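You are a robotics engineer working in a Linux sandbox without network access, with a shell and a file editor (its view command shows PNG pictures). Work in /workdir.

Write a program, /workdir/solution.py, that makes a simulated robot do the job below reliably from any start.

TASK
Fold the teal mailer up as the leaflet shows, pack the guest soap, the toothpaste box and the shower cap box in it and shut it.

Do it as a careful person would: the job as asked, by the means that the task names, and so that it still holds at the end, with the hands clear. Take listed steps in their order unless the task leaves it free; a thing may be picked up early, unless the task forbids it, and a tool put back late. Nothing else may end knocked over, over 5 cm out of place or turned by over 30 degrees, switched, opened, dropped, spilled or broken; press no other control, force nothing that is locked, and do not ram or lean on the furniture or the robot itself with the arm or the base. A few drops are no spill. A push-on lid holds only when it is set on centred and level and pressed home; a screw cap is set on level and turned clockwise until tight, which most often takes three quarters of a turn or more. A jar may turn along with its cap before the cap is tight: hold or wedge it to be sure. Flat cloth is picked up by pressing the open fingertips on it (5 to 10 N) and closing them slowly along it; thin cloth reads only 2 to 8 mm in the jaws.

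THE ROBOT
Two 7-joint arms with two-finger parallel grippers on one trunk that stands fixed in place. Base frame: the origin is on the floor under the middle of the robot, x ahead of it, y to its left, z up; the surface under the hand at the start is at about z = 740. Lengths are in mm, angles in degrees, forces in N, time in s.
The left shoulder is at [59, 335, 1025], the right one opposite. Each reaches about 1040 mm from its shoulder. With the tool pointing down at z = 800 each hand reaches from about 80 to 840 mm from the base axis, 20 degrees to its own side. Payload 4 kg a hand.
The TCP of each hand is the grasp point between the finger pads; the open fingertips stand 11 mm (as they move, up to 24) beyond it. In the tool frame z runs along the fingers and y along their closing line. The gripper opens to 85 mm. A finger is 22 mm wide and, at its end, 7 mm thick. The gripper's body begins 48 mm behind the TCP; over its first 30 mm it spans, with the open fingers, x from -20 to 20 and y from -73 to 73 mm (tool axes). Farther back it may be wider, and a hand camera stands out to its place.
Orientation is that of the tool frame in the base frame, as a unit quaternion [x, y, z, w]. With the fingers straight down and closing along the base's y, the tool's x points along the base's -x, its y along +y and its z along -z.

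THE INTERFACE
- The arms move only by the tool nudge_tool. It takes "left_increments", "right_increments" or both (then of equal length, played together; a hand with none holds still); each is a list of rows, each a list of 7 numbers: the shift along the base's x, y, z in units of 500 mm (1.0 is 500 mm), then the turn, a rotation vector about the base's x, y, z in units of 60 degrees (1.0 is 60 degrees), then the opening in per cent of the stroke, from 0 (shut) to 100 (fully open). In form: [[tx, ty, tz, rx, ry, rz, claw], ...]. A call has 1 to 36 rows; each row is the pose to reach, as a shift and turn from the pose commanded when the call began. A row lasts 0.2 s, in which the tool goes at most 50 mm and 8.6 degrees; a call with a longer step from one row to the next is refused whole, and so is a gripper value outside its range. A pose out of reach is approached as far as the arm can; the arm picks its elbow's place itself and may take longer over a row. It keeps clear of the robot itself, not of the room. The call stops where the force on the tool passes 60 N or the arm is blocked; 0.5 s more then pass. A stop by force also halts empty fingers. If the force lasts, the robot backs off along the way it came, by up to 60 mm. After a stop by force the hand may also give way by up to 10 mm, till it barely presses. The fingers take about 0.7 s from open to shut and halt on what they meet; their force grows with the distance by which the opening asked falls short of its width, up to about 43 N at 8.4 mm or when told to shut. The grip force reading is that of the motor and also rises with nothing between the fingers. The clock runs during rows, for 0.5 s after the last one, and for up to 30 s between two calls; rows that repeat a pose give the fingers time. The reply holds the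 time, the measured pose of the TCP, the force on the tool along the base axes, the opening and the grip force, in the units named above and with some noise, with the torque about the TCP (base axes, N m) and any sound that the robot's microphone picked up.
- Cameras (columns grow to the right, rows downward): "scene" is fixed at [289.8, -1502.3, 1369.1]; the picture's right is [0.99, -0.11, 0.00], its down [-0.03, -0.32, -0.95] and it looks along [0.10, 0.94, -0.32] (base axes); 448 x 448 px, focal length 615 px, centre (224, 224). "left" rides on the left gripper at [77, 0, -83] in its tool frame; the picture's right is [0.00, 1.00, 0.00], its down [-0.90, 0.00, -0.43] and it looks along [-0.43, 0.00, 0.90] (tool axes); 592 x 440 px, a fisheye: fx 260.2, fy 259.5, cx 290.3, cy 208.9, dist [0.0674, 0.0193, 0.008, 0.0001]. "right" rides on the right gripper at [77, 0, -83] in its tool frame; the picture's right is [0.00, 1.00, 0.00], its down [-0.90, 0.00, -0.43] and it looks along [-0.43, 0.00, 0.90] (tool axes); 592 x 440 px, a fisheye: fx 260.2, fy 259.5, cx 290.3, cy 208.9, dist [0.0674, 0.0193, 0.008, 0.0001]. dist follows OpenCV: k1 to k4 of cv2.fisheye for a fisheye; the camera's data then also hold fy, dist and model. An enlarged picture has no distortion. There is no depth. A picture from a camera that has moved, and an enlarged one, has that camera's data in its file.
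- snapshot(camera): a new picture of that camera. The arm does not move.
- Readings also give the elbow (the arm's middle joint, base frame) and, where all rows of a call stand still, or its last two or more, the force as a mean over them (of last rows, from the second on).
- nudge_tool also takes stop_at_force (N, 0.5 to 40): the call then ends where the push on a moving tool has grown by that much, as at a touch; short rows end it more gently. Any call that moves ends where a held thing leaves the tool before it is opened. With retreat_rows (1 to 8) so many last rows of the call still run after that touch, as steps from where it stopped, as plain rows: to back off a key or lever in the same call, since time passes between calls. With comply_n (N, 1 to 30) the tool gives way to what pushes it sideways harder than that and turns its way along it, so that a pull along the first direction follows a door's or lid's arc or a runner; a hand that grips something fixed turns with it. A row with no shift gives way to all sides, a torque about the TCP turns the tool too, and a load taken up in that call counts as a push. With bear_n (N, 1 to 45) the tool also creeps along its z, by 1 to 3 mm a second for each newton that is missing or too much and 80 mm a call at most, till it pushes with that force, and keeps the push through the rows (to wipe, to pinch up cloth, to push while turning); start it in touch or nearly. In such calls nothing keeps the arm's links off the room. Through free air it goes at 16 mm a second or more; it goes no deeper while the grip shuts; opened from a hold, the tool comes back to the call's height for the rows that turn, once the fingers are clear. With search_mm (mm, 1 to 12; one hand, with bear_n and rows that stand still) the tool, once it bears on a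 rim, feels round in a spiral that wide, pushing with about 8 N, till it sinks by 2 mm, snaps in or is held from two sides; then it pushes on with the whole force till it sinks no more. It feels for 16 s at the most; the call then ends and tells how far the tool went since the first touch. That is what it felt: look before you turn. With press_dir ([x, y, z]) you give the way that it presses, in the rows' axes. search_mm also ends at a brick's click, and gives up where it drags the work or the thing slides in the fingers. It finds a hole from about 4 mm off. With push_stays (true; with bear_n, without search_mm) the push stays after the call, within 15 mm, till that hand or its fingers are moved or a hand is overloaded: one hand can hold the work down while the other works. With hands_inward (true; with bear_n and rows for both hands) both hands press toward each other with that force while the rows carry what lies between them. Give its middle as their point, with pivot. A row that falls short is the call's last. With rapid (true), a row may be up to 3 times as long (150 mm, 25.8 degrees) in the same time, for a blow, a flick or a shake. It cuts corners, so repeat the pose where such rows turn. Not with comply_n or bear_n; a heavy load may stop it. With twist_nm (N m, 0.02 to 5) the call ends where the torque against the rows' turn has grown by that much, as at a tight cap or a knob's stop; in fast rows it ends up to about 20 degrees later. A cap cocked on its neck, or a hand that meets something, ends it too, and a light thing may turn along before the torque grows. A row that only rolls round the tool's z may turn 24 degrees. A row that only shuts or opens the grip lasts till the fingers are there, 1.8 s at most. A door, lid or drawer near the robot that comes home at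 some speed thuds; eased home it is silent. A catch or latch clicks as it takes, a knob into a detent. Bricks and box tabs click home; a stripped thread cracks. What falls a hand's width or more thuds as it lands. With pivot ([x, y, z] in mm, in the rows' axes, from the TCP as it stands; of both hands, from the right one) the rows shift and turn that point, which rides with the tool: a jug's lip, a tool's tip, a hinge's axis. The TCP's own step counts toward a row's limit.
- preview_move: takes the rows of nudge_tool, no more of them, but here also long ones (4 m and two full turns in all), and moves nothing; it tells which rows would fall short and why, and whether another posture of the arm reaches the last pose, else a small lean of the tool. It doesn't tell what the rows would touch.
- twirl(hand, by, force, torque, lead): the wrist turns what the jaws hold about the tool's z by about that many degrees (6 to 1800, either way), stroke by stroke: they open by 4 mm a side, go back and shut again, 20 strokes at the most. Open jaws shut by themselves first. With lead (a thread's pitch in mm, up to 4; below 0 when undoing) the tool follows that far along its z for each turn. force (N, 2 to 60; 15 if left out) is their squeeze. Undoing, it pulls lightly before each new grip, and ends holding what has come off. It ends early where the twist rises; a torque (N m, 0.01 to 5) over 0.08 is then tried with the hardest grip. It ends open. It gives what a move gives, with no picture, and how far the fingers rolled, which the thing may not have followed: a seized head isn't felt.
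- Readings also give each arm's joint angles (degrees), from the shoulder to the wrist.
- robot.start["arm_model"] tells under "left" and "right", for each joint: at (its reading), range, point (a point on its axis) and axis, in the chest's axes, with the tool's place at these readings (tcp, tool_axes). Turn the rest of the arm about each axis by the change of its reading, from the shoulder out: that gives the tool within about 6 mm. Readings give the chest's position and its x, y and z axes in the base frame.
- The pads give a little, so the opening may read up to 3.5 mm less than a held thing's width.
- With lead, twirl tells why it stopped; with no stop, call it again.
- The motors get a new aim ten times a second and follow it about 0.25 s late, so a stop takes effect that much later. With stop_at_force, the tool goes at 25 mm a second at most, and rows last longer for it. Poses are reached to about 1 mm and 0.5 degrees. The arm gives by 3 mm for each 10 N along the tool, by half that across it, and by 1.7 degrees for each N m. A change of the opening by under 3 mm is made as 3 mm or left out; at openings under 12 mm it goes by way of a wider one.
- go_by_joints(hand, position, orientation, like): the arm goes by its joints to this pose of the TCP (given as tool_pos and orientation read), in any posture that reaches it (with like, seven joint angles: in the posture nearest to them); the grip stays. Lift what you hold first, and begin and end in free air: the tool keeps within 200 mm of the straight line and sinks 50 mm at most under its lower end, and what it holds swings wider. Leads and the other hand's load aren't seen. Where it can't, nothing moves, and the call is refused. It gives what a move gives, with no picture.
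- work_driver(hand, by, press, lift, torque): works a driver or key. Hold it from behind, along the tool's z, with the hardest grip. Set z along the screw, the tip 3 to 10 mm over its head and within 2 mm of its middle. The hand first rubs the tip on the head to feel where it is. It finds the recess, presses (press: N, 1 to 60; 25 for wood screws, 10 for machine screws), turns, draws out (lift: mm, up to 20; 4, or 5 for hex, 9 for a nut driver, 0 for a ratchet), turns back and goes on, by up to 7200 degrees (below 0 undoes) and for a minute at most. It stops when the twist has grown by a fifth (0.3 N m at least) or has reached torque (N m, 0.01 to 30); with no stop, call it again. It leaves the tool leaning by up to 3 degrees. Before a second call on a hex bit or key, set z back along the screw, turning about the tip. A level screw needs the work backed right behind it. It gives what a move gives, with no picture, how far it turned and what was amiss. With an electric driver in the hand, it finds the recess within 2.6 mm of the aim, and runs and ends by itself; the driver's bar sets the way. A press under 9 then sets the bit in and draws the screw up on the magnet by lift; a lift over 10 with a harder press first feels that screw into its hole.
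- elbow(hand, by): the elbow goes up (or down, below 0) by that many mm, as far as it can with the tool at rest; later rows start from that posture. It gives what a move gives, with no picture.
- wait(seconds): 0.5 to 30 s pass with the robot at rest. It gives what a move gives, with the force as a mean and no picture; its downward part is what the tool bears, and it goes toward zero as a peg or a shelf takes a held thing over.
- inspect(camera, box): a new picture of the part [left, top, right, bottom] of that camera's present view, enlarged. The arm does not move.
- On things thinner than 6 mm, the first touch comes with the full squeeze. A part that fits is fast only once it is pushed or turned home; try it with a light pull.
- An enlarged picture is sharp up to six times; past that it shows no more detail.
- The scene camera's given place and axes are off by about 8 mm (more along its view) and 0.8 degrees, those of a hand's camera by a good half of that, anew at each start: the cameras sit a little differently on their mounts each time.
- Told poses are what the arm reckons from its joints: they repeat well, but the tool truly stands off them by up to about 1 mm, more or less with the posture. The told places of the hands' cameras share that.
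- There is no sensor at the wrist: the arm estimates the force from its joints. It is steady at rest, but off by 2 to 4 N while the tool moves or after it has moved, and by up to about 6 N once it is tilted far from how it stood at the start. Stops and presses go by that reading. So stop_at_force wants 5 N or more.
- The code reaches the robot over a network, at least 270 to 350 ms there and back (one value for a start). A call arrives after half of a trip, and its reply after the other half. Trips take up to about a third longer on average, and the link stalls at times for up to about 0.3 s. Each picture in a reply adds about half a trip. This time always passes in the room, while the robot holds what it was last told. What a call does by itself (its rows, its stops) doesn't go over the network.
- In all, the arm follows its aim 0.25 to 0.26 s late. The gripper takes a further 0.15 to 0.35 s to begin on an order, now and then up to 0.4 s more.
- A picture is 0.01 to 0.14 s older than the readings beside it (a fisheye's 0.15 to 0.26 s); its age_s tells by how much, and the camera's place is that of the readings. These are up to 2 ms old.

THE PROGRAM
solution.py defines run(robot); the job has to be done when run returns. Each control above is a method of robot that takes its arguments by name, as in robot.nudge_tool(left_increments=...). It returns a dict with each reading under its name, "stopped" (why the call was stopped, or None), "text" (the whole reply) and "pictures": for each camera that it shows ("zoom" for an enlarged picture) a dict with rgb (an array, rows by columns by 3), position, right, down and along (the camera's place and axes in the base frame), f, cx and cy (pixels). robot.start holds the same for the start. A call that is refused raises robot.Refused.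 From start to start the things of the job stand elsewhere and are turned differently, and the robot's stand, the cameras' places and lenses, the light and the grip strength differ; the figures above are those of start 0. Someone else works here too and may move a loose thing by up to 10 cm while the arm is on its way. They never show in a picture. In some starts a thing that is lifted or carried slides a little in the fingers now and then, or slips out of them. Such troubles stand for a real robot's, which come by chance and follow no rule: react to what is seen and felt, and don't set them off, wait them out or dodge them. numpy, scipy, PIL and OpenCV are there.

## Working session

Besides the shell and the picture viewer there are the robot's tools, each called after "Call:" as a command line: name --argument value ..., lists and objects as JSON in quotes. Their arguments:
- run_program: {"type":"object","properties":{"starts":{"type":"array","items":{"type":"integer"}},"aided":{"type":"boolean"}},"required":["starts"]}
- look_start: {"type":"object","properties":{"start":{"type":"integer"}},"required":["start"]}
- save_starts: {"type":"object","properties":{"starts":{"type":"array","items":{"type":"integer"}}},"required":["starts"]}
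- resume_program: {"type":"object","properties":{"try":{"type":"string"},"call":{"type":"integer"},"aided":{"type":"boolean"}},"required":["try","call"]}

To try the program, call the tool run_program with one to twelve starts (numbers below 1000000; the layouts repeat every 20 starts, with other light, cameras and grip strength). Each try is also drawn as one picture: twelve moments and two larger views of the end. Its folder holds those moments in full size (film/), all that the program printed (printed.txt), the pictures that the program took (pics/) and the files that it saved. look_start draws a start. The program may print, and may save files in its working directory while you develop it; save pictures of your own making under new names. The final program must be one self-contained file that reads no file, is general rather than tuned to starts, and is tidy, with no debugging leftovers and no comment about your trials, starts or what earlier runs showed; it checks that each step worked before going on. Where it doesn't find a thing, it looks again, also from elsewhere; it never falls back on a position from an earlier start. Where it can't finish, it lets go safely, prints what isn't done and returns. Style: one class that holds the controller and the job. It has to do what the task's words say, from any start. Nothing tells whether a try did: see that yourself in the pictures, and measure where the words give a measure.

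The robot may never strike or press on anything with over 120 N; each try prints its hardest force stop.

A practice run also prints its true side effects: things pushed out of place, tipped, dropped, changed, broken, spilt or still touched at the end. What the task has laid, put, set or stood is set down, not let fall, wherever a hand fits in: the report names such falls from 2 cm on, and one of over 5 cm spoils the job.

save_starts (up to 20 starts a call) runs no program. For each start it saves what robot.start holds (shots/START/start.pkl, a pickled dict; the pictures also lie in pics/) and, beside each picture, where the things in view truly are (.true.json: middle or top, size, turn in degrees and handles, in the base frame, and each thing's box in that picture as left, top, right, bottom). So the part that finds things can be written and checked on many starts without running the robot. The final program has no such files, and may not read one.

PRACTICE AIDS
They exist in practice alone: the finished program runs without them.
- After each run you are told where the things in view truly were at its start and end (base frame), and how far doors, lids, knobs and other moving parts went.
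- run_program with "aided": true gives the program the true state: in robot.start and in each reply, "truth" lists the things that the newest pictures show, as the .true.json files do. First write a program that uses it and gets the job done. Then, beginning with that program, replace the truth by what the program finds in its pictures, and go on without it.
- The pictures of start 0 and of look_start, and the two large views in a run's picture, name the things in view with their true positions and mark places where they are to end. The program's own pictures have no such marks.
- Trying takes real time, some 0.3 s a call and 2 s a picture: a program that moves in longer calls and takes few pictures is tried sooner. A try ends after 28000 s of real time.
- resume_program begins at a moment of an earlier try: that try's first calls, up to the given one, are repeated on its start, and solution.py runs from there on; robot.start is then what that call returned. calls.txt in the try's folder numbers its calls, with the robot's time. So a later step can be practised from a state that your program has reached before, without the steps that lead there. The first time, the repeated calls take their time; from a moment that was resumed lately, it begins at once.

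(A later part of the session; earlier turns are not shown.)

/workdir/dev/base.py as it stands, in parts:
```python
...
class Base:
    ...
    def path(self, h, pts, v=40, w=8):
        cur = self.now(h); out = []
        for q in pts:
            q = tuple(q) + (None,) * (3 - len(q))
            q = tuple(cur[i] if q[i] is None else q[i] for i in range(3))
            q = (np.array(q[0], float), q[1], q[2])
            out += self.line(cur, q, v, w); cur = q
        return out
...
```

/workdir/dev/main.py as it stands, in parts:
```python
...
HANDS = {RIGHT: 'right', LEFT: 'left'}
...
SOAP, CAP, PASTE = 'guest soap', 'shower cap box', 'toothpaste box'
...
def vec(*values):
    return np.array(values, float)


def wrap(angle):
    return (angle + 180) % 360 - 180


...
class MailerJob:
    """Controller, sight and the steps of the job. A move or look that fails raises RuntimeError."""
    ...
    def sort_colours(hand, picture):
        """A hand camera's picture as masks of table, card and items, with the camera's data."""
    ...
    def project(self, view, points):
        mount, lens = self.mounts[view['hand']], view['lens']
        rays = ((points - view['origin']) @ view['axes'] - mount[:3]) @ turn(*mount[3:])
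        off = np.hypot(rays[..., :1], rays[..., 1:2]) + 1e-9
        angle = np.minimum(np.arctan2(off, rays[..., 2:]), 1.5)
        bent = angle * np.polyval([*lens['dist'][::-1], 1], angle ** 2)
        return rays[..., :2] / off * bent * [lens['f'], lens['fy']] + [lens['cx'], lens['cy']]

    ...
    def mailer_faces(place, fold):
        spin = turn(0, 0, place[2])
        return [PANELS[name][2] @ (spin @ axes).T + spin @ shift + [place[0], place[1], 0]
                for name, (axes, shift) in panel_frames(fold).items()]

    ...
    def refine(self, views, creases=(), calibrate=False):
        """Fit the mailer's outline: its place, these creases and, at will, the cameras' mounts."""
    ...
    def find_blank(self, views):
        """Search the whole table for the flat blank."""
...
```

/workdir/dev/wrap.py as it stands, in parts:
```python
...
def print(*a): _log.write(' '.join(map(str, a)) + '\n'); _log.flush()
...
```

Call:
run_program --starts '[6,8,9,13]' --aided true

```text
start 6: the program ran to its end; ended at 12 s after 9 calls; force stops 0; side effects: none; picture: runs/032_start6/film.png
truly, at the start (base frame, mm): teal mailer middle [435.0, 88.0, 741.0], turned -110.0 degrees; guest soap middle [442.0, 446.0, 749.0], turned -168.0 degrees; teal mailer inside top [438.0, 86.0, 743.0], turned -110.0 degrees; toothpaste box middle [534.0, -264.0, 749.0], turned -159.0 degrees; shower cap box middle [396.0, 343.0, 748.0], turned 79.0 degrees; teal mailer right outer wall middle [390.0, -34.0, 741.0], turned to -0.0 degrees (shut 90.0, open 0.0); teal mailer right wall top middle [378.0, -67.0, 741.0], turned to 0.0 degrees (shut 90.0, open 0.0); teal mailer right front ear middle [314.0, 5.0, 741.0], turned to -0.0 degrees (shut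 90.0, open 0.0); teal mailer right inner wall middle [366.0, -99.0, 741.0], turned to 0.0 degrees (shut 90.0, open 0.0); teal mailer right back ear middle [473.0, -53.0, 741.0], turned to 0.0 degrees (shut 90.0, open 0.0); teal mailer front wall middle [354.0, 117.0, 741.0], turned to 0.0 degrees (shut 90.0, open 0.0); teal mailer left inner wall middle [504.0, 274.0, 741.0], turned to 0.0 degrees (shut 90.0, open 0.0); teal mailer back wall middle [516.0, 58.0, 741.0], turned to -0.0 degrees (shut 90.0, open 0.0); teal mailer left wall top middle [492.0, 242.0, 741.0], turned to 0.0 degrees (shut 90.0, open 0.0); teal mailer right lid wing middle [557.0, -75.0, 741.0], turned to 0.0 degrees (shut 90.0, open 0.0); teal mailer left front ear middle [397.0, 228.0, 741.0], turned to -0.0 degrees (shut 90.0, open 0.0)
truly, at the end (base frame, mm): teal mailer middle [435.0, 88.0, 741.0], turned -110.0 degrees; guest soap middle [442.0, 446.0, 749.0], turned -168.0 degrees; teal mailer inside top [438.0, 86.0, 743.0], turned -110.0 degrees; toothpaste box middle [534.0, -264.0, 749.0], turned -159.0 degrees; shower cap box middle [396.0, 343.0, 748.0], turned 79.0 degrees; teal mailer left outer wall middle [480.0, 209.0, 741.0], turned to -0.0 degrees (shut 90.0, open 0.0); teal mailer left front ear middle [397.0, 228.0, 741.0], turned to -0.0 degrees (shut 90.0, open 0.0); teal mailer left wall top middle [492.0, 242.0, 741.0], turned to 0.0 degrees (shut 90.0, open 0.0); teal mailer left inner wall middle [504.0, 274.0, 741.0], turned to 0.0 degrees (shut 90.0, open 0.0); teal mailer left back ear middle [555.0, 170.0, 741.0], turned to 0.0 degrees (shut 90.0, open 0.0); teal mailer front wall middle [354.0, 117.0, 741.0], turned to 0.0 degrees (shut 90.0, open 0.0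); teal mailer right inner wall middle [366.0, -99.0, 741.0], turned to 0.0 degrees (shut 90.0, open 0.0); teal mailer right back ear middle [473.0, -53.0, 741.0], turned to 0.0 degrees (shut 90.0, open 0.0); teal mailer right wall top middle [378.0, -67.0, 741.0], turned to 0.0 degrees (shut 90.0, open 0.0); teal mailer right lid wing middle [557.0, -75.0, 741.0], turned to 0.0 degrees (shut 90.0, open 0.0); teal mailer back wall middle [516.0, 58.0, 741.0], turned to -0.0 degrees (shut 90.0, open 0.0)
truly, parts that move: teal mailer right outer wall turns from 90 (shut) to 0 (open) degrees: -0 at the start, -0 to -0 on the way, -0 at the end; teal mailer right wall top turns from 90 (shut) to 0 (open) degrees: 0 at the start, 0 to 0 on the way, 0 at the end; teal mailer right front ear turns from 90 (shut) to 0 (open) degrees: -0 at the start, -0 to -0 on the way, -0 at the end; teal mailer right inner wall turns from 90 (shut) to 0 (open) degrees: 0 at the start, 0 to 0 on the way, 0 at the end; teal mailer right back ear turns from 90 (shut) to 0 (open) degrees: 0 at the start, 0 to 0 on the way, 0 at the end; teal mailer front wall turns from 90 (shut) to 0 (open) degrees: 0 at the start, 0 to 0 on the way, 0 at the end; teal mailer left inner wall turns from 90 (shut) to 0 (open) degrees: 0 at the start, 0 to 0 on the way, 0 at the end; teal mailer back wall turns from 90 (shut) to 0 (open) degrees: -0 at the start, -0 to -0 on the way, -0 at the end

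start 8: the program ran to its end; ended at 11 s after 9 calls; force stops 0; side effects: none; picture: runs/032_start8/film.png
truly, at the start (base frame, mm): teal mailer middle [399.0, 40.0, 741.0], turned -177.0 degrees; guest soap middle [372.0, 240.0, 749.0], turned 37.0 degrees; teal mailer inside top [399.0, 36.0, 743.0], turned -177.0 degrees; toothpaste box middle [470.0, -333.0, 749.0], turned -125.0 degrees; shower cap box middle [620.0, 253.0, 748.0], turned -17.0 degrees; teal mailer left front ear middle [514.0, 130.0, 741.0], turned to -0.0 degrees (shut 90.0, open 0.0); teal mailer front wall middle [395.0, 126.0, 741.0], turned to 0.0 degrees (shut 90.0, open 0.0); teal mailer tuck flap middle [410.0, -211.0, 741.0], turned to -0.0 degrees (shut 90.0, open 0.0); teal mailer left outer wall middle [529.0, 46.0, 741.0], turned to -0.0 degrees (shut 90.0, open 0.0); teal mailer left wall top middle [564.0, 48.0, 741.0], turned to 0.0 degrees (shut 90.0, open 0.0); teal mailer left inner wall middle [598.0, 49.0, 741.0], turned to 0.0 degrees (shut 90.0, open 0.0); teal mailer left lid wing middle [517.0, -125.0, 741.0], turned to 0.0 degrees (shut 90.0, open 0.0); teal mailer lid middle [407.0, -130.0, 741.0], turned to -0.0 degrees (shut 90.0, open 0.0); teal mailer right front ear middle [276.0, 119.0, 741.0], turned to -0.0 degrees (shut 90.0, open 0.0); teal mailer left back ear middle [522.0, -39.0, 741.0], turned to 0.0 degrees (shut 90.0, open 0.0); teal mailer back wall middle [403.0, -46.0, 741.0], turned to -0.0 degrees (shut 90.0, open 0.0)
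truly, at the end (base frame, mm): teal mailer middle [399.0, 40.0, 741.0], turned -177.0 degrees; guest soap middle [372.0, 240.0, 749.0], turned 37.0 degrees; teal mailer inside top [399.0, 36.0, 743.0], turned -177.0 degrees; toothpaste box middle [470.0, -333.0, 749.0], turned -125.0 degrees; shower cap box middle [620.0, 253.0, 748.0], turned -17.0 degrees; teal mailer tuck flap middle [410.0, -211.0, 741.0], turned to -0.0 degrees (shut 90.0, open 0.0); teal mailer lid middle [407.0, -130.0, 741.0], turned to -0.0 degrees (shut 90.0, open 0.0); teal mailer left front ear middle [514.0, 130.0, 741.0], turned to -0.0 degrees (shut 90.0, open 0.0); teal mailer left lid wing middle [517.0, -125.0, 741.0], turned to 0.0 degrees (shut 90.0, open 0.0); teal mailer front wall middle [395.0, 126.0, 741.0], turned to 0.0 degrees (shut 90.0, open 0.0); teal mailer back wall middle [403.0, -46.0, 741.0], turned to -0.0 degrees (shut 90.0, open 0.0); teal mailer right lid wing middle [297.0, -135.0, 741.0], turned to 0.0 degrees (shut 90.0, open 0.0); teal mailer left outer wall middle [529.0, 46.0, 741.0], turned to -0.0 degrees (shut 90.0, open 0.0); teal mailer left back ear middle [522.0, -39.0, 741.0], turned to 0.0 degrees (shut 90.0, open 0.0); teal mailer left wall top middle [564.0, 48.0, 741.0], turned to 0.0 degrees (shut 90.0, open 0.0); teal mailer left inner wall middle [598.0, 49.0, 741.0], turned to 0.0 degrees (shut 90.0, open 0.0)
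truly, parts that move: teal mailer left front ear turns from 90 (shut) to 0 (open) degrees: -0 at the start, -0 to -0 on the way, -0 at the end; teal mailer front wall turns from 90 (shut) to 0 (open) degrees: 0 at the start, 0 to 0 on the way, 0 at the end; teal mailer tuck flap turns from 90 (shut) to 0 (open) degrees: -0 at the start, -0 to -0 on the way, -0 at the end; teal mailer left outer wall turns from 90 (shut) to 0 (open) degrees: -0 at the start, -0 to -0 on the way, -0 at the end; teal mailer left wall top turns from 90 (shut) to 0 (open) degrees: 0 at the start, 0 to 0 on the way, 0 at the end; teal mailer left inner wall turns from 90 (shut) to 0 (open) degrees: 0 at the start, 0 to 0 on the way, 0 at the end; teal mailer left lid wing turns from 90 (shut) to 0 (open) degrees: 0 at the start, 0 to 0 on the way, 0 at the end; teal mailer lid turns from 90 (shut) to 0 (open) degrees: -0 at the start, -0 to -0 on the way, -0 at the end

start 9: the program ran to its end; ended at 14 s after 12 calls; force stops 0; side effects: none; picture: runs/032_start9/film.png
truly, at the start (base frame, mm): teal mailer middle [401.0, -63.0, 741.0], turned -121.0 degrees; guest soap middle [548.0, 254.0, 749.0], turned 45.0 degrees; teal mailer inside top [404.0, -65.0, 743.0], turned -121.0 degrees; toothpaste box middle [441.0, -486.0, 749.0], turned -68.0 degrees; shower cap box middle [309.0, 205.0, 748.0], turned -104.0 degrees; teal mailer left front ear middle [390.0, 82.0, 741.0], turned to -0.0 degrees (shut 90.0, open 0.0); teal mailer left inner wall middle [504.0, 107.0, 741.0], turned to 0.0 degrees (shut 90.0, open 0.0); teal mailer left wall top middle [486.0, 78.0, 741.0], turned to 0.0 degrees (shut 90.0, open 0.0); teal mailer right back ear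 middle [412.0, -209.0, 741.0], turned to 0.0 degrees (shut 90.0, open 0.0); teal mailer left outer wall middle [468.0, 48.0, 741.0], turned to -0.0 degrees (shut 90.0, open 0.0); teal mailer right outer wall middle [333.0, -175.0, 741.0], turned to -0.0 degrees (shut 90.0, open 0.0); teal mailer right lid wing middle [490.0, -246.0, 741.0], turned to 0.0 degrees (shut 90.0, open 0.0); teal mailer back wall middle [475.0, -108.0, 741.0], turned to -0.0 degrees (shut 90.0, open 0.0); teal mailer right wall top middle [315.0, -204.0, 741.0], turned to 0.0 degrees (shut 90.0, open 0.0); teal mailer right inner wall middle [298.0, -234.0, 741.0], turned to 0.0 degrees (shut 90.0, open 0.0); teal mailer lid middle [547.0, -152.0, 741.0], turned to -0.0 degrees (shut 90.0, open 0.0)
truly, at the end (base frame, mm): teal mailer middle [401.0, -63.0, 741.0], turned -121.0 degrees; guest soap middle [548.0, 254.0, 749.0], turned 45.0 degrees; teal mailer inside top [404.0, -65.0, 743.0], turned -121.0 degrees; toothpaste box middle [441.0, -486.0, 749.0], turned -68.0 degrees; shower cap box middle [309.0, 205.0, 748.0], turned -104.0 degrees; teal mailer back wall middle [475.0, -108.0, 741.0], turned to -0.0 degrees (shut 90.0, open 0.0); teal mailer left inner wall middle [504.0, 107.0, 741.0], turned to 0.0 degrees (shut 90.0, open 0.0); teal mailer left wall top middle [486.0, 78.0, 741.0], turned to 0.0 degrees (shut 90.0, open 0.0); teal mailer lid middle [547.0, -152.0, 741.0], turned to -0.0 degrees (shut 90.0, open 0.0); teal mailer left outer wall middle [468.0, 48.0, 741.0], turned to -0.0 degrees (shut 90.0, open 0.0); teal mailer right back ear middle [412.0, -209.0, 741.0], turned to 0.0 degrees (shut 90.0, open 0.0); teal mailer right lid wing middle [490.0, -246.0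, 741.0], turned to 0.0 degrees (shut 90.0, open 0.0); teal mailer left front ear middle [390.0, 82.0, 741.0], turned to -0.0 degrees (shut 90.0, open 0.0); teal mailer left back ear middle [535.0, -5.0, 741.0], turned to 0.0 degrees (shut 90.0, open 0.0); teal mailer tuck flap middle [616.0, -194.0, 741.0], turned to -0.0 degrees (shut 90.0, open 0.0); teal mailer left lid wing middle [604.0, -58.0, 741.0], turned to 0.0 degrees (shut 90.0, open 0.0)
truly, parts that move: teal mailer left front ear turns from 90 (shut) to 0 (open) degrees: -0 at the start, -0 to -0 on the way, -0 at the end; teal mailer left inner wall turns from 90 (shut) to 0 (open) degrees: 0 at the start, 0 to 0 on the way, 0 at the end; teal mailer left wall top turns from 90 (shut) to 0 (open) degrees: 0 at the start, 0 to 0 on the way, 0 at the end; teal mailer right back ear turns from 90 (shut) to 0 (open) degrees: 0 at the start, 0 to 0 on the way, 0 at the end; teal mailer left outer wall turns from 90 (shut) to 0 (open) degrees: -0 at the start, -0 to -0 on the way, -0 at the end; teal mailer right outer wall turns from 90 (shut) to 0 (open) degrees: -0 at the start, -0 to -0 on the way, -0 at the end; teal mailer right lid wing turns from 90 (shut) to 0 (open) degrees: 0 at the start, 0 to 0 on the way, 0 at the end; teal mailer back wall turns from 90 (shut) to 0 (open) degrees: -0 at the start, -0 to -0 on the way, -0 at the end

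start 13: the program ran to its end; ended at 16 s after 12 calls; force stops 0; side effects: none; picture: runs/032_start13/film.png
truly, at the start (base frame, mm): teal mailer middle [622.0, 151.0, 741.0], turned 133.0 degrees; guest soap middle [556.0, 440.0, 749.0], turned 161.0 degrees; teal mailer inside top [619.0, 148.0, 743.0], turned 133.0 degrees; toothpaste box middle [467.0, -282.0, 749.0], turned -172.0 degrees; shower cap box middle [736.0, 379.0, 748.0], turned 71.0 degrees; teal mailer right inner wall middle [486.0, 296.0, 741.0], turned to 0.0 degrees (shut 90.0, open 0.0); teal mailer tuck flap middle [438.0, -21.0, 741.0], turned to -0.0 degrees (shut 90.0, open 0.0); teal mailer right wall top middle [509.0, 271.0, 741.0], turned to 0.0 degrees (shut 90.0, open 0.0); teal mailer right outer wall middle [533.0, 246.0, 741.0], turned to -0.0 degrees (shut 90.0, open 0.0); teal mailer right back ear middle [479.0, 180.0, 741.0], turned to 0.0 degrees (shut 90.0, open 0.0); teal mailer lid middle [497.0, 34.0, 741.0], turned to -0.0 degrees (shut 90.0, open 0.0); teal mailer right lid wing middle [422.0, 115.0, 741.0], turned to 0.0 degrees (shut 90.0, open 0.0); teal mailer right front ear middle [602.0, 295.0, 741.0], turned to -0.0 degrees (shut 90.0, open 0.0); teal mailer left lid wing middle [572.0, -46.0, 741.0], turned to 0.0 degrees (shut 90.0, open 0.0); teal mailer back wall middle [559.0, 92.0, 741.0], turned to -0.0 degrees (shut 90.0, open 0.0); teal mailer front wall middle [684.0, 209.0, 741.0], turned to 0.0 degrees (shut 90.0, open 0.0)
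truly, at the end (base frame, mm): teal mailer middle [622.0, 151.0, 741.0], turned 133.0 degrees; guest soap middle [556.0, 440.0, 749.0], turned 161.0 degrees; teal mailer inside top [619.0, 148.0, 743.0], turned 133.0 degrees; toothpaste box middle [467.0, -282.0, 749.0], turned -172.0 degrees; shower cap box middle [736.0, 379.0, 748.0], turned 71.0 degrees; teal mailer right back ear middle [479.0, 180.0, 741.0], turned to 0.0 degrees (shut 90.0, open 0.0); teal mailer right lid wing middle [422.0, 115.0, 741.0], turned to 0.0 degrees (shut 90.0, open 0.0); teal mailer back wall middle [559.0, 92.0, 741.0], turned to -0.0 degrees (shut 90.0, open 0.0); teal mailer lid middle [497.0, 34.0, 741.0], turned to -0.0 degrees (shut 90.0, open 0.0); teal mailer right outer wall middle [533.0, 246.0, 741.0], turned to -0.0 degrees (shut 90.0, open 0.0); teal mailer tuck flap middle [438.0, -21.0, 741.0], turned to -0.0 degrees (shut 90.0, open 0.0); teal mailer left lid wing middle [572.0, -46.0, 741.0], turned to 0.0 degrees (shut 90.0, open 0.0); teal mailer right wall top middle [509.0, 271.0, 741.0], turned to 0.0 degrees (shut 90.0, open 0.0); teal mailer right inner wall middle [486.0, 296.0, 741.0], turned to 0.0 degrees (shut 90.0, open 0.0); teal mailer right front ear middle [602.0, 295.0, 741.0], turned to -0.0 degrees (shut 90.0, open 0.0); teal mailer left back ear middle [641.0, 6.0, 741.0], turned to 0.0 degrees (shut 90.0, open 0.0)
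truly, parts that move: teal mailer right inner wall turns from 90 (shut) to 0 (open) degrees: 0 at the start, 0 to 0 on the way, 0 at the end; teal mailer tuck flap turns from 90 (shut) to 0 (open) degrees: -0 at the start, -0 to -0 on the way, -0 at the end; teal mailer right wall top turns from 90 (shut) to 0 (open) degrees: 0 at the start, 0 to 0 on the way, 0 at the end; teal mailer right outer wall turns from 90 (shut) to 0 (open) degrees: -0 at the start, -0 to -0 on the way, -0 at the end; teal mailer right back ear turns from 90 (shut) to 0 (open) degrees: 0 at the start, 0 to 0 on the way, 0 at the end; teal mailer lid turns from 90 (shut) to 0 (open) degrees: -0 at the start, -0 to -0 on the way, -0 at the end; teal mailer right lid wing turns from 90 (shut) to 0 (open) degrees: 0 at the start, 0 to 0 on the way, 0 at the end; teal mailer right front ear turns from 90 (shut) to 0 (open) degrees: -0 at the start, -0 to -0 on the way, -0 at the end
```

```bash
cd /workdir; for k in 1 2 3 4; do dev/lg $k; done
```

```text
22:24
  item #12 soap (-255,549,135) err(-1.0,0.5,0.0) z0/0
  item #12 cap (-206,308,166) err(-1.0,-1.0,-0.0) z-1/0
  item #12 toothpaste (740,476,92) err(253.5,35.0,70.2) z0/0
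  survey True (64,401,-31)  err(1.0,0.2,0.0) mis0.000 edge (214.000) far 752.0 mid 30.0 cpu2
END #12 t=13 real=13 22:24:39
12 13.5 s snapshot
22:24
   ?1 right elbow (113,-116,1384) q (79,31,93,92,-31,90,-175)
   !4 right hand out of reach, approached as far as the arm can: row 4 (row 4: joint 6, 7 at its end (1 is at the shoulder); short by 4.0 mm and 3.0 degrees
   ?4 right elbow (236,-9,1233) q (64,60,121,88,-56,117,-175)
   !5 right hand out of reach, approached as far as the arm can: row 1 (row 1: joint 6, 7 at its end (1 is at the shoulder); short by 6.0 mm and 5.0 degrees
   ?5 right elbow (237,-10,1234) q (63,60,121,88,-56,118,-175)
   !6 right hand out of reach, approached as far as the arm can: row 1 (row 1: joint 6, 7 at its end (1 is at the shoulder); short by 6.0 mm and 5.0 degrees
   ?6 right elbow (236,-9,1233) q (64,60,121,88,-56,117,-176)
   !7 right hand out of reach, approached as far as the arm can: row 1 (row 1: joint 6, 7 at its end (1 is at the shoulder); short by 6.0 mm and 5.0 degrees
   ?7 right elbow (236,-9,1232) q (64,60,121,89,-56,117,-175)
   !8 right hand out of reach, approached as far as the arm can: row 1 (row 1: joint 6, 7 at its end (1 is at the shoulder); short by 6.0 mm and 5.0 degrees
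   ?8 right elbow (237,-9,1232) q (64,60,122,89,-56,117,-176)
   !9 right hand out of reach, approached as far as the arm can: row 1 (row 1: joint 6, 7 at its end (1 is at the shoulder); short by 6.0 mm and 4.0 degrees
   ?9 right elbow (237,-9,1232) q (63,60,121,89,-56,117,-176)
Traceback (most recent call last):
  File "solution.py", line 590, in run
    try: j.run()
         ~~~~~^^
  File "solution.py", line 512, in run
    self.survey()
    ~~~~~~~~~~~^^
  File "solution.py", line 577, in survey
    t = time.process_time(); ok = super().survey()
                                  ~~~~~~~~~~~~~~^^
  File "solution.py", line 500, in survey
    views += [self.view(hand) for hand in HANDS]
              ~~~~~~~~~^^^^^^
  File "solution.py", line 554, in view
    v = super().view(hand); n = 'p%03d' % self.robot.n
  File "solution.py", line 301, in view
    self.send()
    ~~~~~~~~~^^
  File "solution.py", line 259, in send
    raise RuntimeError(why or 'a pose is out of reach')
RuntimeError: a pose is out of reach

END #9 t=11 real=7 22:24:34
9 10.6 s nudge_tool
22:24
   ?1 left elbow (115,117,1384) q (79,31,93,92,-31,90,-175)
   !4 left hand out of reach, approached as far as the arm can: row 4 (row 4: joint 6, 7 at its end (1 is at the shoulder); short by 3.0 mm and 3.0 degrees)
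   ?4 left elbow (237,10,1233) q (64,60,121,88,-56,118,-175)
   !5 left hand out of reach, approached as far as the arm can: row 1 (row 1: joint 6, 7 at its end (1 is at the shoulder); short by 6.0 mm and 5.0 degrees)
   ?5 left elbow (237,10,1234) q (63,60,121,88,-56,117,-175)
   !6 left hand out of reach, approached as far as the arm can: row 1 (row 1: joint 6, 7 at its end (1 is at the shoulder); short by 6.0 mm and 5.0 degrees)
   ?6 left elbow (237,10,1233) q (63,60,121,88,-56,117,-176)
   !7 left hand out of reach, approached as far as the arm can: row 1 (row 1: joint 6, 7 at its end (1 is at the shoulder); short by 6.0 mm and 5.0 degrees)
   ?7 left elbow (236,8,1232) q (64,60,121,89,-56,117,-176)
   !8 left hand out of reach, approached as far as the arm can: row 1 (row 1: joint 6, 7 at its end (1 is at the shoulder); short by 6.0 mm and 5.0 degrees)
   ?8 left elbow (236,8,1232) q (64,60,121,89,-56,117,-176)
   !9 left hand out of reach, approached as far as the arm can: row 1 (row 1: joint 6, 7 at its end (1 is at the shoulder); short by 6.0 mm and 5.0 degrees)
   ?9 left elbow (236,9,1233) q (64,60,121,89,-57,117,-175)
Traceback (most recent call last):
  File "solution.py", line 590, in run
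    try: j.run()
         ~~~~~^^
  File "solution.py", line 512, in run
    self.survey()
    ~~~~~~~~~~~^^
  File "solution.py", line 577, in survey
    t = time.process_time(); ok = super().survey()
                                  ~~~~~~~~~~~~~~^^
  File "solution.py", line 500, in survey
    views += [self.view(hand) for hand in HANDS]
              ~~~~~~~~~^^^^^^
  File "solution.py", line 554, in view
    v = super().view(hand); n = 'p%03d' % self.robot.n
  File "solution.py", line 301, in view
    self.send()
    ~~~~~~~~~^^
  File "solution.py", line 259, in send
    raise RuntimeError(why or 'a pose is out of reach')
RuntimeError: a pose is out of reach

END #9 t=12 real=7 22:24:32
9 11.6 s nudge_tool
22:24
  item #12 soap (-438,555,72) err(1.8,-0.6,1.3) z0/0
  item #12 cap (-376,735,161) err(3.0,-0.5,-0.2) z-1/0
  item #12 toothpaste (-728,929,77) ON SIDE err(-1010.0,462.0,-20.8) z0/0
  survey True (-150,621,-137)  err(1.4,-1.2,-0.0) mis0.001 edge (366.000) far 848.0 mid 30.0 cpu2
END #12 t=15 real=15 22:24:41
12 15.3 s snapshot
```

```bash
cd /workdir
python3 - <<'E'
import sys,pickle; sys.path.insert(0,'dev')
from main import *
np.set_printoptions(precision=0,suppress=True,linewidth=200)
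class Rb: pass
for n in list(range(20))+[26,28]:
    r=Rb(); r.start=S=pickle.load(open(f'shots/{n}/start.pkl','rb')); j=MailerJob(r)
    print(n,*[(j.sent[h][:4],np.array(S[HANDS[h]+'_joint angles'])) for h in HANDS])
print(S['arm_model']['right']['range'])
E
```

```text
0 (array([161., 430., 322., 180.]), array([ -8.,  18., -44.,  85.,  13.,  82., 143.])) (array([-235.,  490.,  304., -180.]), array([ -9.,  21., -31.,  82.,  11.,  80., 158.]))
1 (array([ 43., 459., 241., 180.]), array([ 25.,  28., -18.,  80.,   9.,  72., 137.])) (array([-313.,  543.,  238., -180.]), array([  33.,   32.,   52.,   84.,  -26.,   76., -159.]))
2 (array([ 60., 456., 246., 180.]), array([ 21.,  27., -21.,  82.,  10.,  72., 138.])) (array([-338.,  528.,  244., -180.]), array([  28.,   28.,   46.,   86.,  -21.,   74., -160.]))
3 (array([214., 500., 234., 180.]), array([-20.,  34., -57.,  88.,  29.,  74., 139.])) (array([-144.,  437.,  324., -180.]), array([ -0.,  19., -37.,  82.,  11.,  82., 143.]))
4 (array([288., 461., 304., 180.]), array([-43.,  35., -84.,  88.,  35.,  88., 139.])) (array([-149.,  435.,  329., -180.]), array([ -0.,  18., -36.,  82.,  10.,  83., 144.]))
5 (array([249., 483., 289., 180.]), array([-33.,  36., -76.,  85.,  34.,  86., 137.])) (array([-138.,  439.,  302., -180.]), array([  5.,  19., -30.,  85.,  10.,  78., 144.]))
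6 (array([ 18., 376., 281., 180.]), array([ 42.,  19.,  -3.,  85.,   1.,  75., 135.])) (array([-423.,  461.,  281., -180.]), array([  12.,   16.,   33.,   92.,   -9.,   74., -157.]))
7 (array([104., 533., 264., 180.]), array([  8.,  35., -34.,  69.,  19.,  81., 141.])) (array([-406.,  496.,  312., -180.]), array([  13.,   20.,   33.,   82.,  -11.,   82., -160.]))
8 (array([336., 499., 249., 180.]), array([  35.,   26.,   53.,   92.,  -21.,   73., -158.])) (array([-218.,  498.,  249., -180.]), array([-21.,  33., -58.,  87.,  28.,  76., 140.]))
9 (array([187., 420., 320., 180.]), array([-21.,  19., -58.,  89.,  16.,  82., 142.])) (array([-153.,  434.,  305., -180.]), array([ -2.,  18., -37.,  86.,  11.,  79., 144.]))
10 (array([262., 528., 252., 180.]), array([-23.,  34., -54.,  82.,  28.,  78., 148.])) (array([-209.,  502.,  274., -180.]), array([ -8.,  26., -36.,  82.,  15.,  77., 151.]))
11 (array([219., 498., 280., 180.]), array([-23.,  33., -62.,  83.,  29.,  82., 140.])) (array([-204.,  504.,  248., -180.]), array([ -9.,  28., -38.,  85.,  18.,  73., 149.]))
12 (array([238., 536., 240., 180.]), array([-23.,  40., -62.,  81.,  35.,  80., 140.])) (array([-142.,  438.,  316., -180.]), array([ -2.,  20., -41.,  83.,  13.,  81., 141.]))
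13 (array([ 28., 375., 303., 180.]), array([ 40.,  18.,  -5.,  84.,   2.,  79., 135.])) (array([-298.,  454.,  307., -180.]), array([-31.,  18., -48.,  89.,  14.,  79., 162.]))
14 (array([ 47., 373., 285., 180.]), array([ 35.,  17., -10.,  89.,   3.,  75., 135.])) (array([-422.,  465.,  304., -180.]), array([  22.,   18.,   47.,   88.,  -13.,   80., -154.]))
15 (array([210., 501., 268., 180.]), array([-18.,  32., -56.,  83.,  26.,  79., 142.])) (array([-192.,  509.,  302., -180.]), array([-13.,  30., -52.,  76.,  23.,  84., 143.]))
16 (array([193., 508., 226., 180.]), array([-14.,  34., -51.,  86.,  27.,  73., 140.])) (array([-202.,  504.,  268., -180.]), array([ -8.,  27., -37.,  82.,  16.,  76., 150.]))
17 (array([256., 480., 281., 180.]), array([-35.,  37., -78.,  87.,  36.,  85., 136.])) (array([-118.,  444.,  304., -180.]), array([  8.,  21., -31.,  82.,  11.,  80., 141.]))
18 (array([202., 504., 224., 180.]), array([-15.,  33., -50.,  88.,  26.,  72., 141.])) (array([-163.,  430.,  328., -180.]), array([ -0.,  16., -33.,  85.,   9.,  82., 147.]))
19 (array([ -7., 376., 237., 180.]), array([ 45.,  24.,  -3.,  87.,   1.,  69., 132.])) (array([-391.,  491.,  287., -180.]), array([  19.,   20.,   39.,   87.,  -13.,   77., -159.]))
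26 (array([ 84., 453., 277., 180.]), array([ 12.,  25., -30.,  81.,  13.,  77., 137.])) (array([-342.,  472.,  310., -180.]), array([-48.,  35., -81.,  86.,  34.,  89., 148.]))
28 (array([336., 499., 232., 180.]), array([-35.,  30., -52.,  91.,  25.,  71., 158.])) (array([-251.,  482.,  270., -180.]), array([-32.,  35., -72.,  88.,  33.,  81., 138.]))
[[-175.0, 175.0], [-126.0, 126.0], [-175.0, 175.0], [2.0, 145.0], [-175.0, 175.0], [-117.0, 117.0], [-175.0, 175.0]]
```

```bash
cd /workdir
cat > dev/off.py <<'E'
import sys,pickle,glob; sys.path.insert(0,'/workdir/dev')
from main import *
np.set_printoptions(precision=1,suppress=True,linewidth=200)
class Rb: start=pickle.load(open('/workdir/shots/0/start.pkl','rb'))
def load(run,nums=None):
    d=glob.glob(f'/workdir/runs/{run}')[0]; j=MailerJob(Rb()); V=[]; T={}
    for f in sorted(glob.glob(d+'/p[0-9]*.pkl')):
        if nums is None or int(f[-7:-4]) in nums:
            p=pickle.load(open(f,'rb')); V.append(j.sort_colours(p['hand'],p['pic'])); T.update(p['truth']); j.__dict__.update(p['state'])
    return j,V,T
def tr(T,k): return vec(-T[k]['centre'][1],T[k]['centre'][0],wrap(T[k]['yaw']+90))
def over(j,v):
    im=np.ascontiguousarray(np.uint8(v['lens']['rgb'])[...,::-1])
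    for f in j.mailer_faces(j.place,j.fold): cv2.polylines(im,[np.int32(j.project(v,f)*16)],True,(0,0,255),1,shift=4)
    return im
def sheet(imgs,n=2,s=1,name='/workdir/pics/a.png'):
    imgs=list(imgs); imgs+=[imgs[0]*0]*(-len(imgs)%n)
    cv2.imwrite(name,cv2.resize(np.vstack([np.hstack(imgs[i:i+n]) for i in range(0,len(imgs),n)]),None,fx=s,fy=s,interpolation=cv2.INTER_AREA))
E
python3 - <<'E'
import sys; sys.path.insert(0,'/workdir/dev')
from off import *
ims=[]
for r in ('032_start9','032_start13'):
    j,V,T=load(r); j.find_blank(V); j.refine(V,calibrate=True); print(j.mounts)
    for k in (0,2,4):
        im=over(j,V[k]); im[V[k]['votes'][PASTE]>0]=(255,0,255); ims.append(im)
sheet(ims,3,.75)
E
```

```text
{1: array([ 1.4,  2.7,  5.3,  0.2, -0.4, -0.3]), -1: array([ 2.7, -2.1, -7.8, -0.3, -0.1, -0.2])}
{1: array([-2.7,  0.7, -1. , -0.3,  0.4, -0.4]), -1: array([-4.4, -4.8, 11.3, -0.2, -0.3,  0.4])}
```

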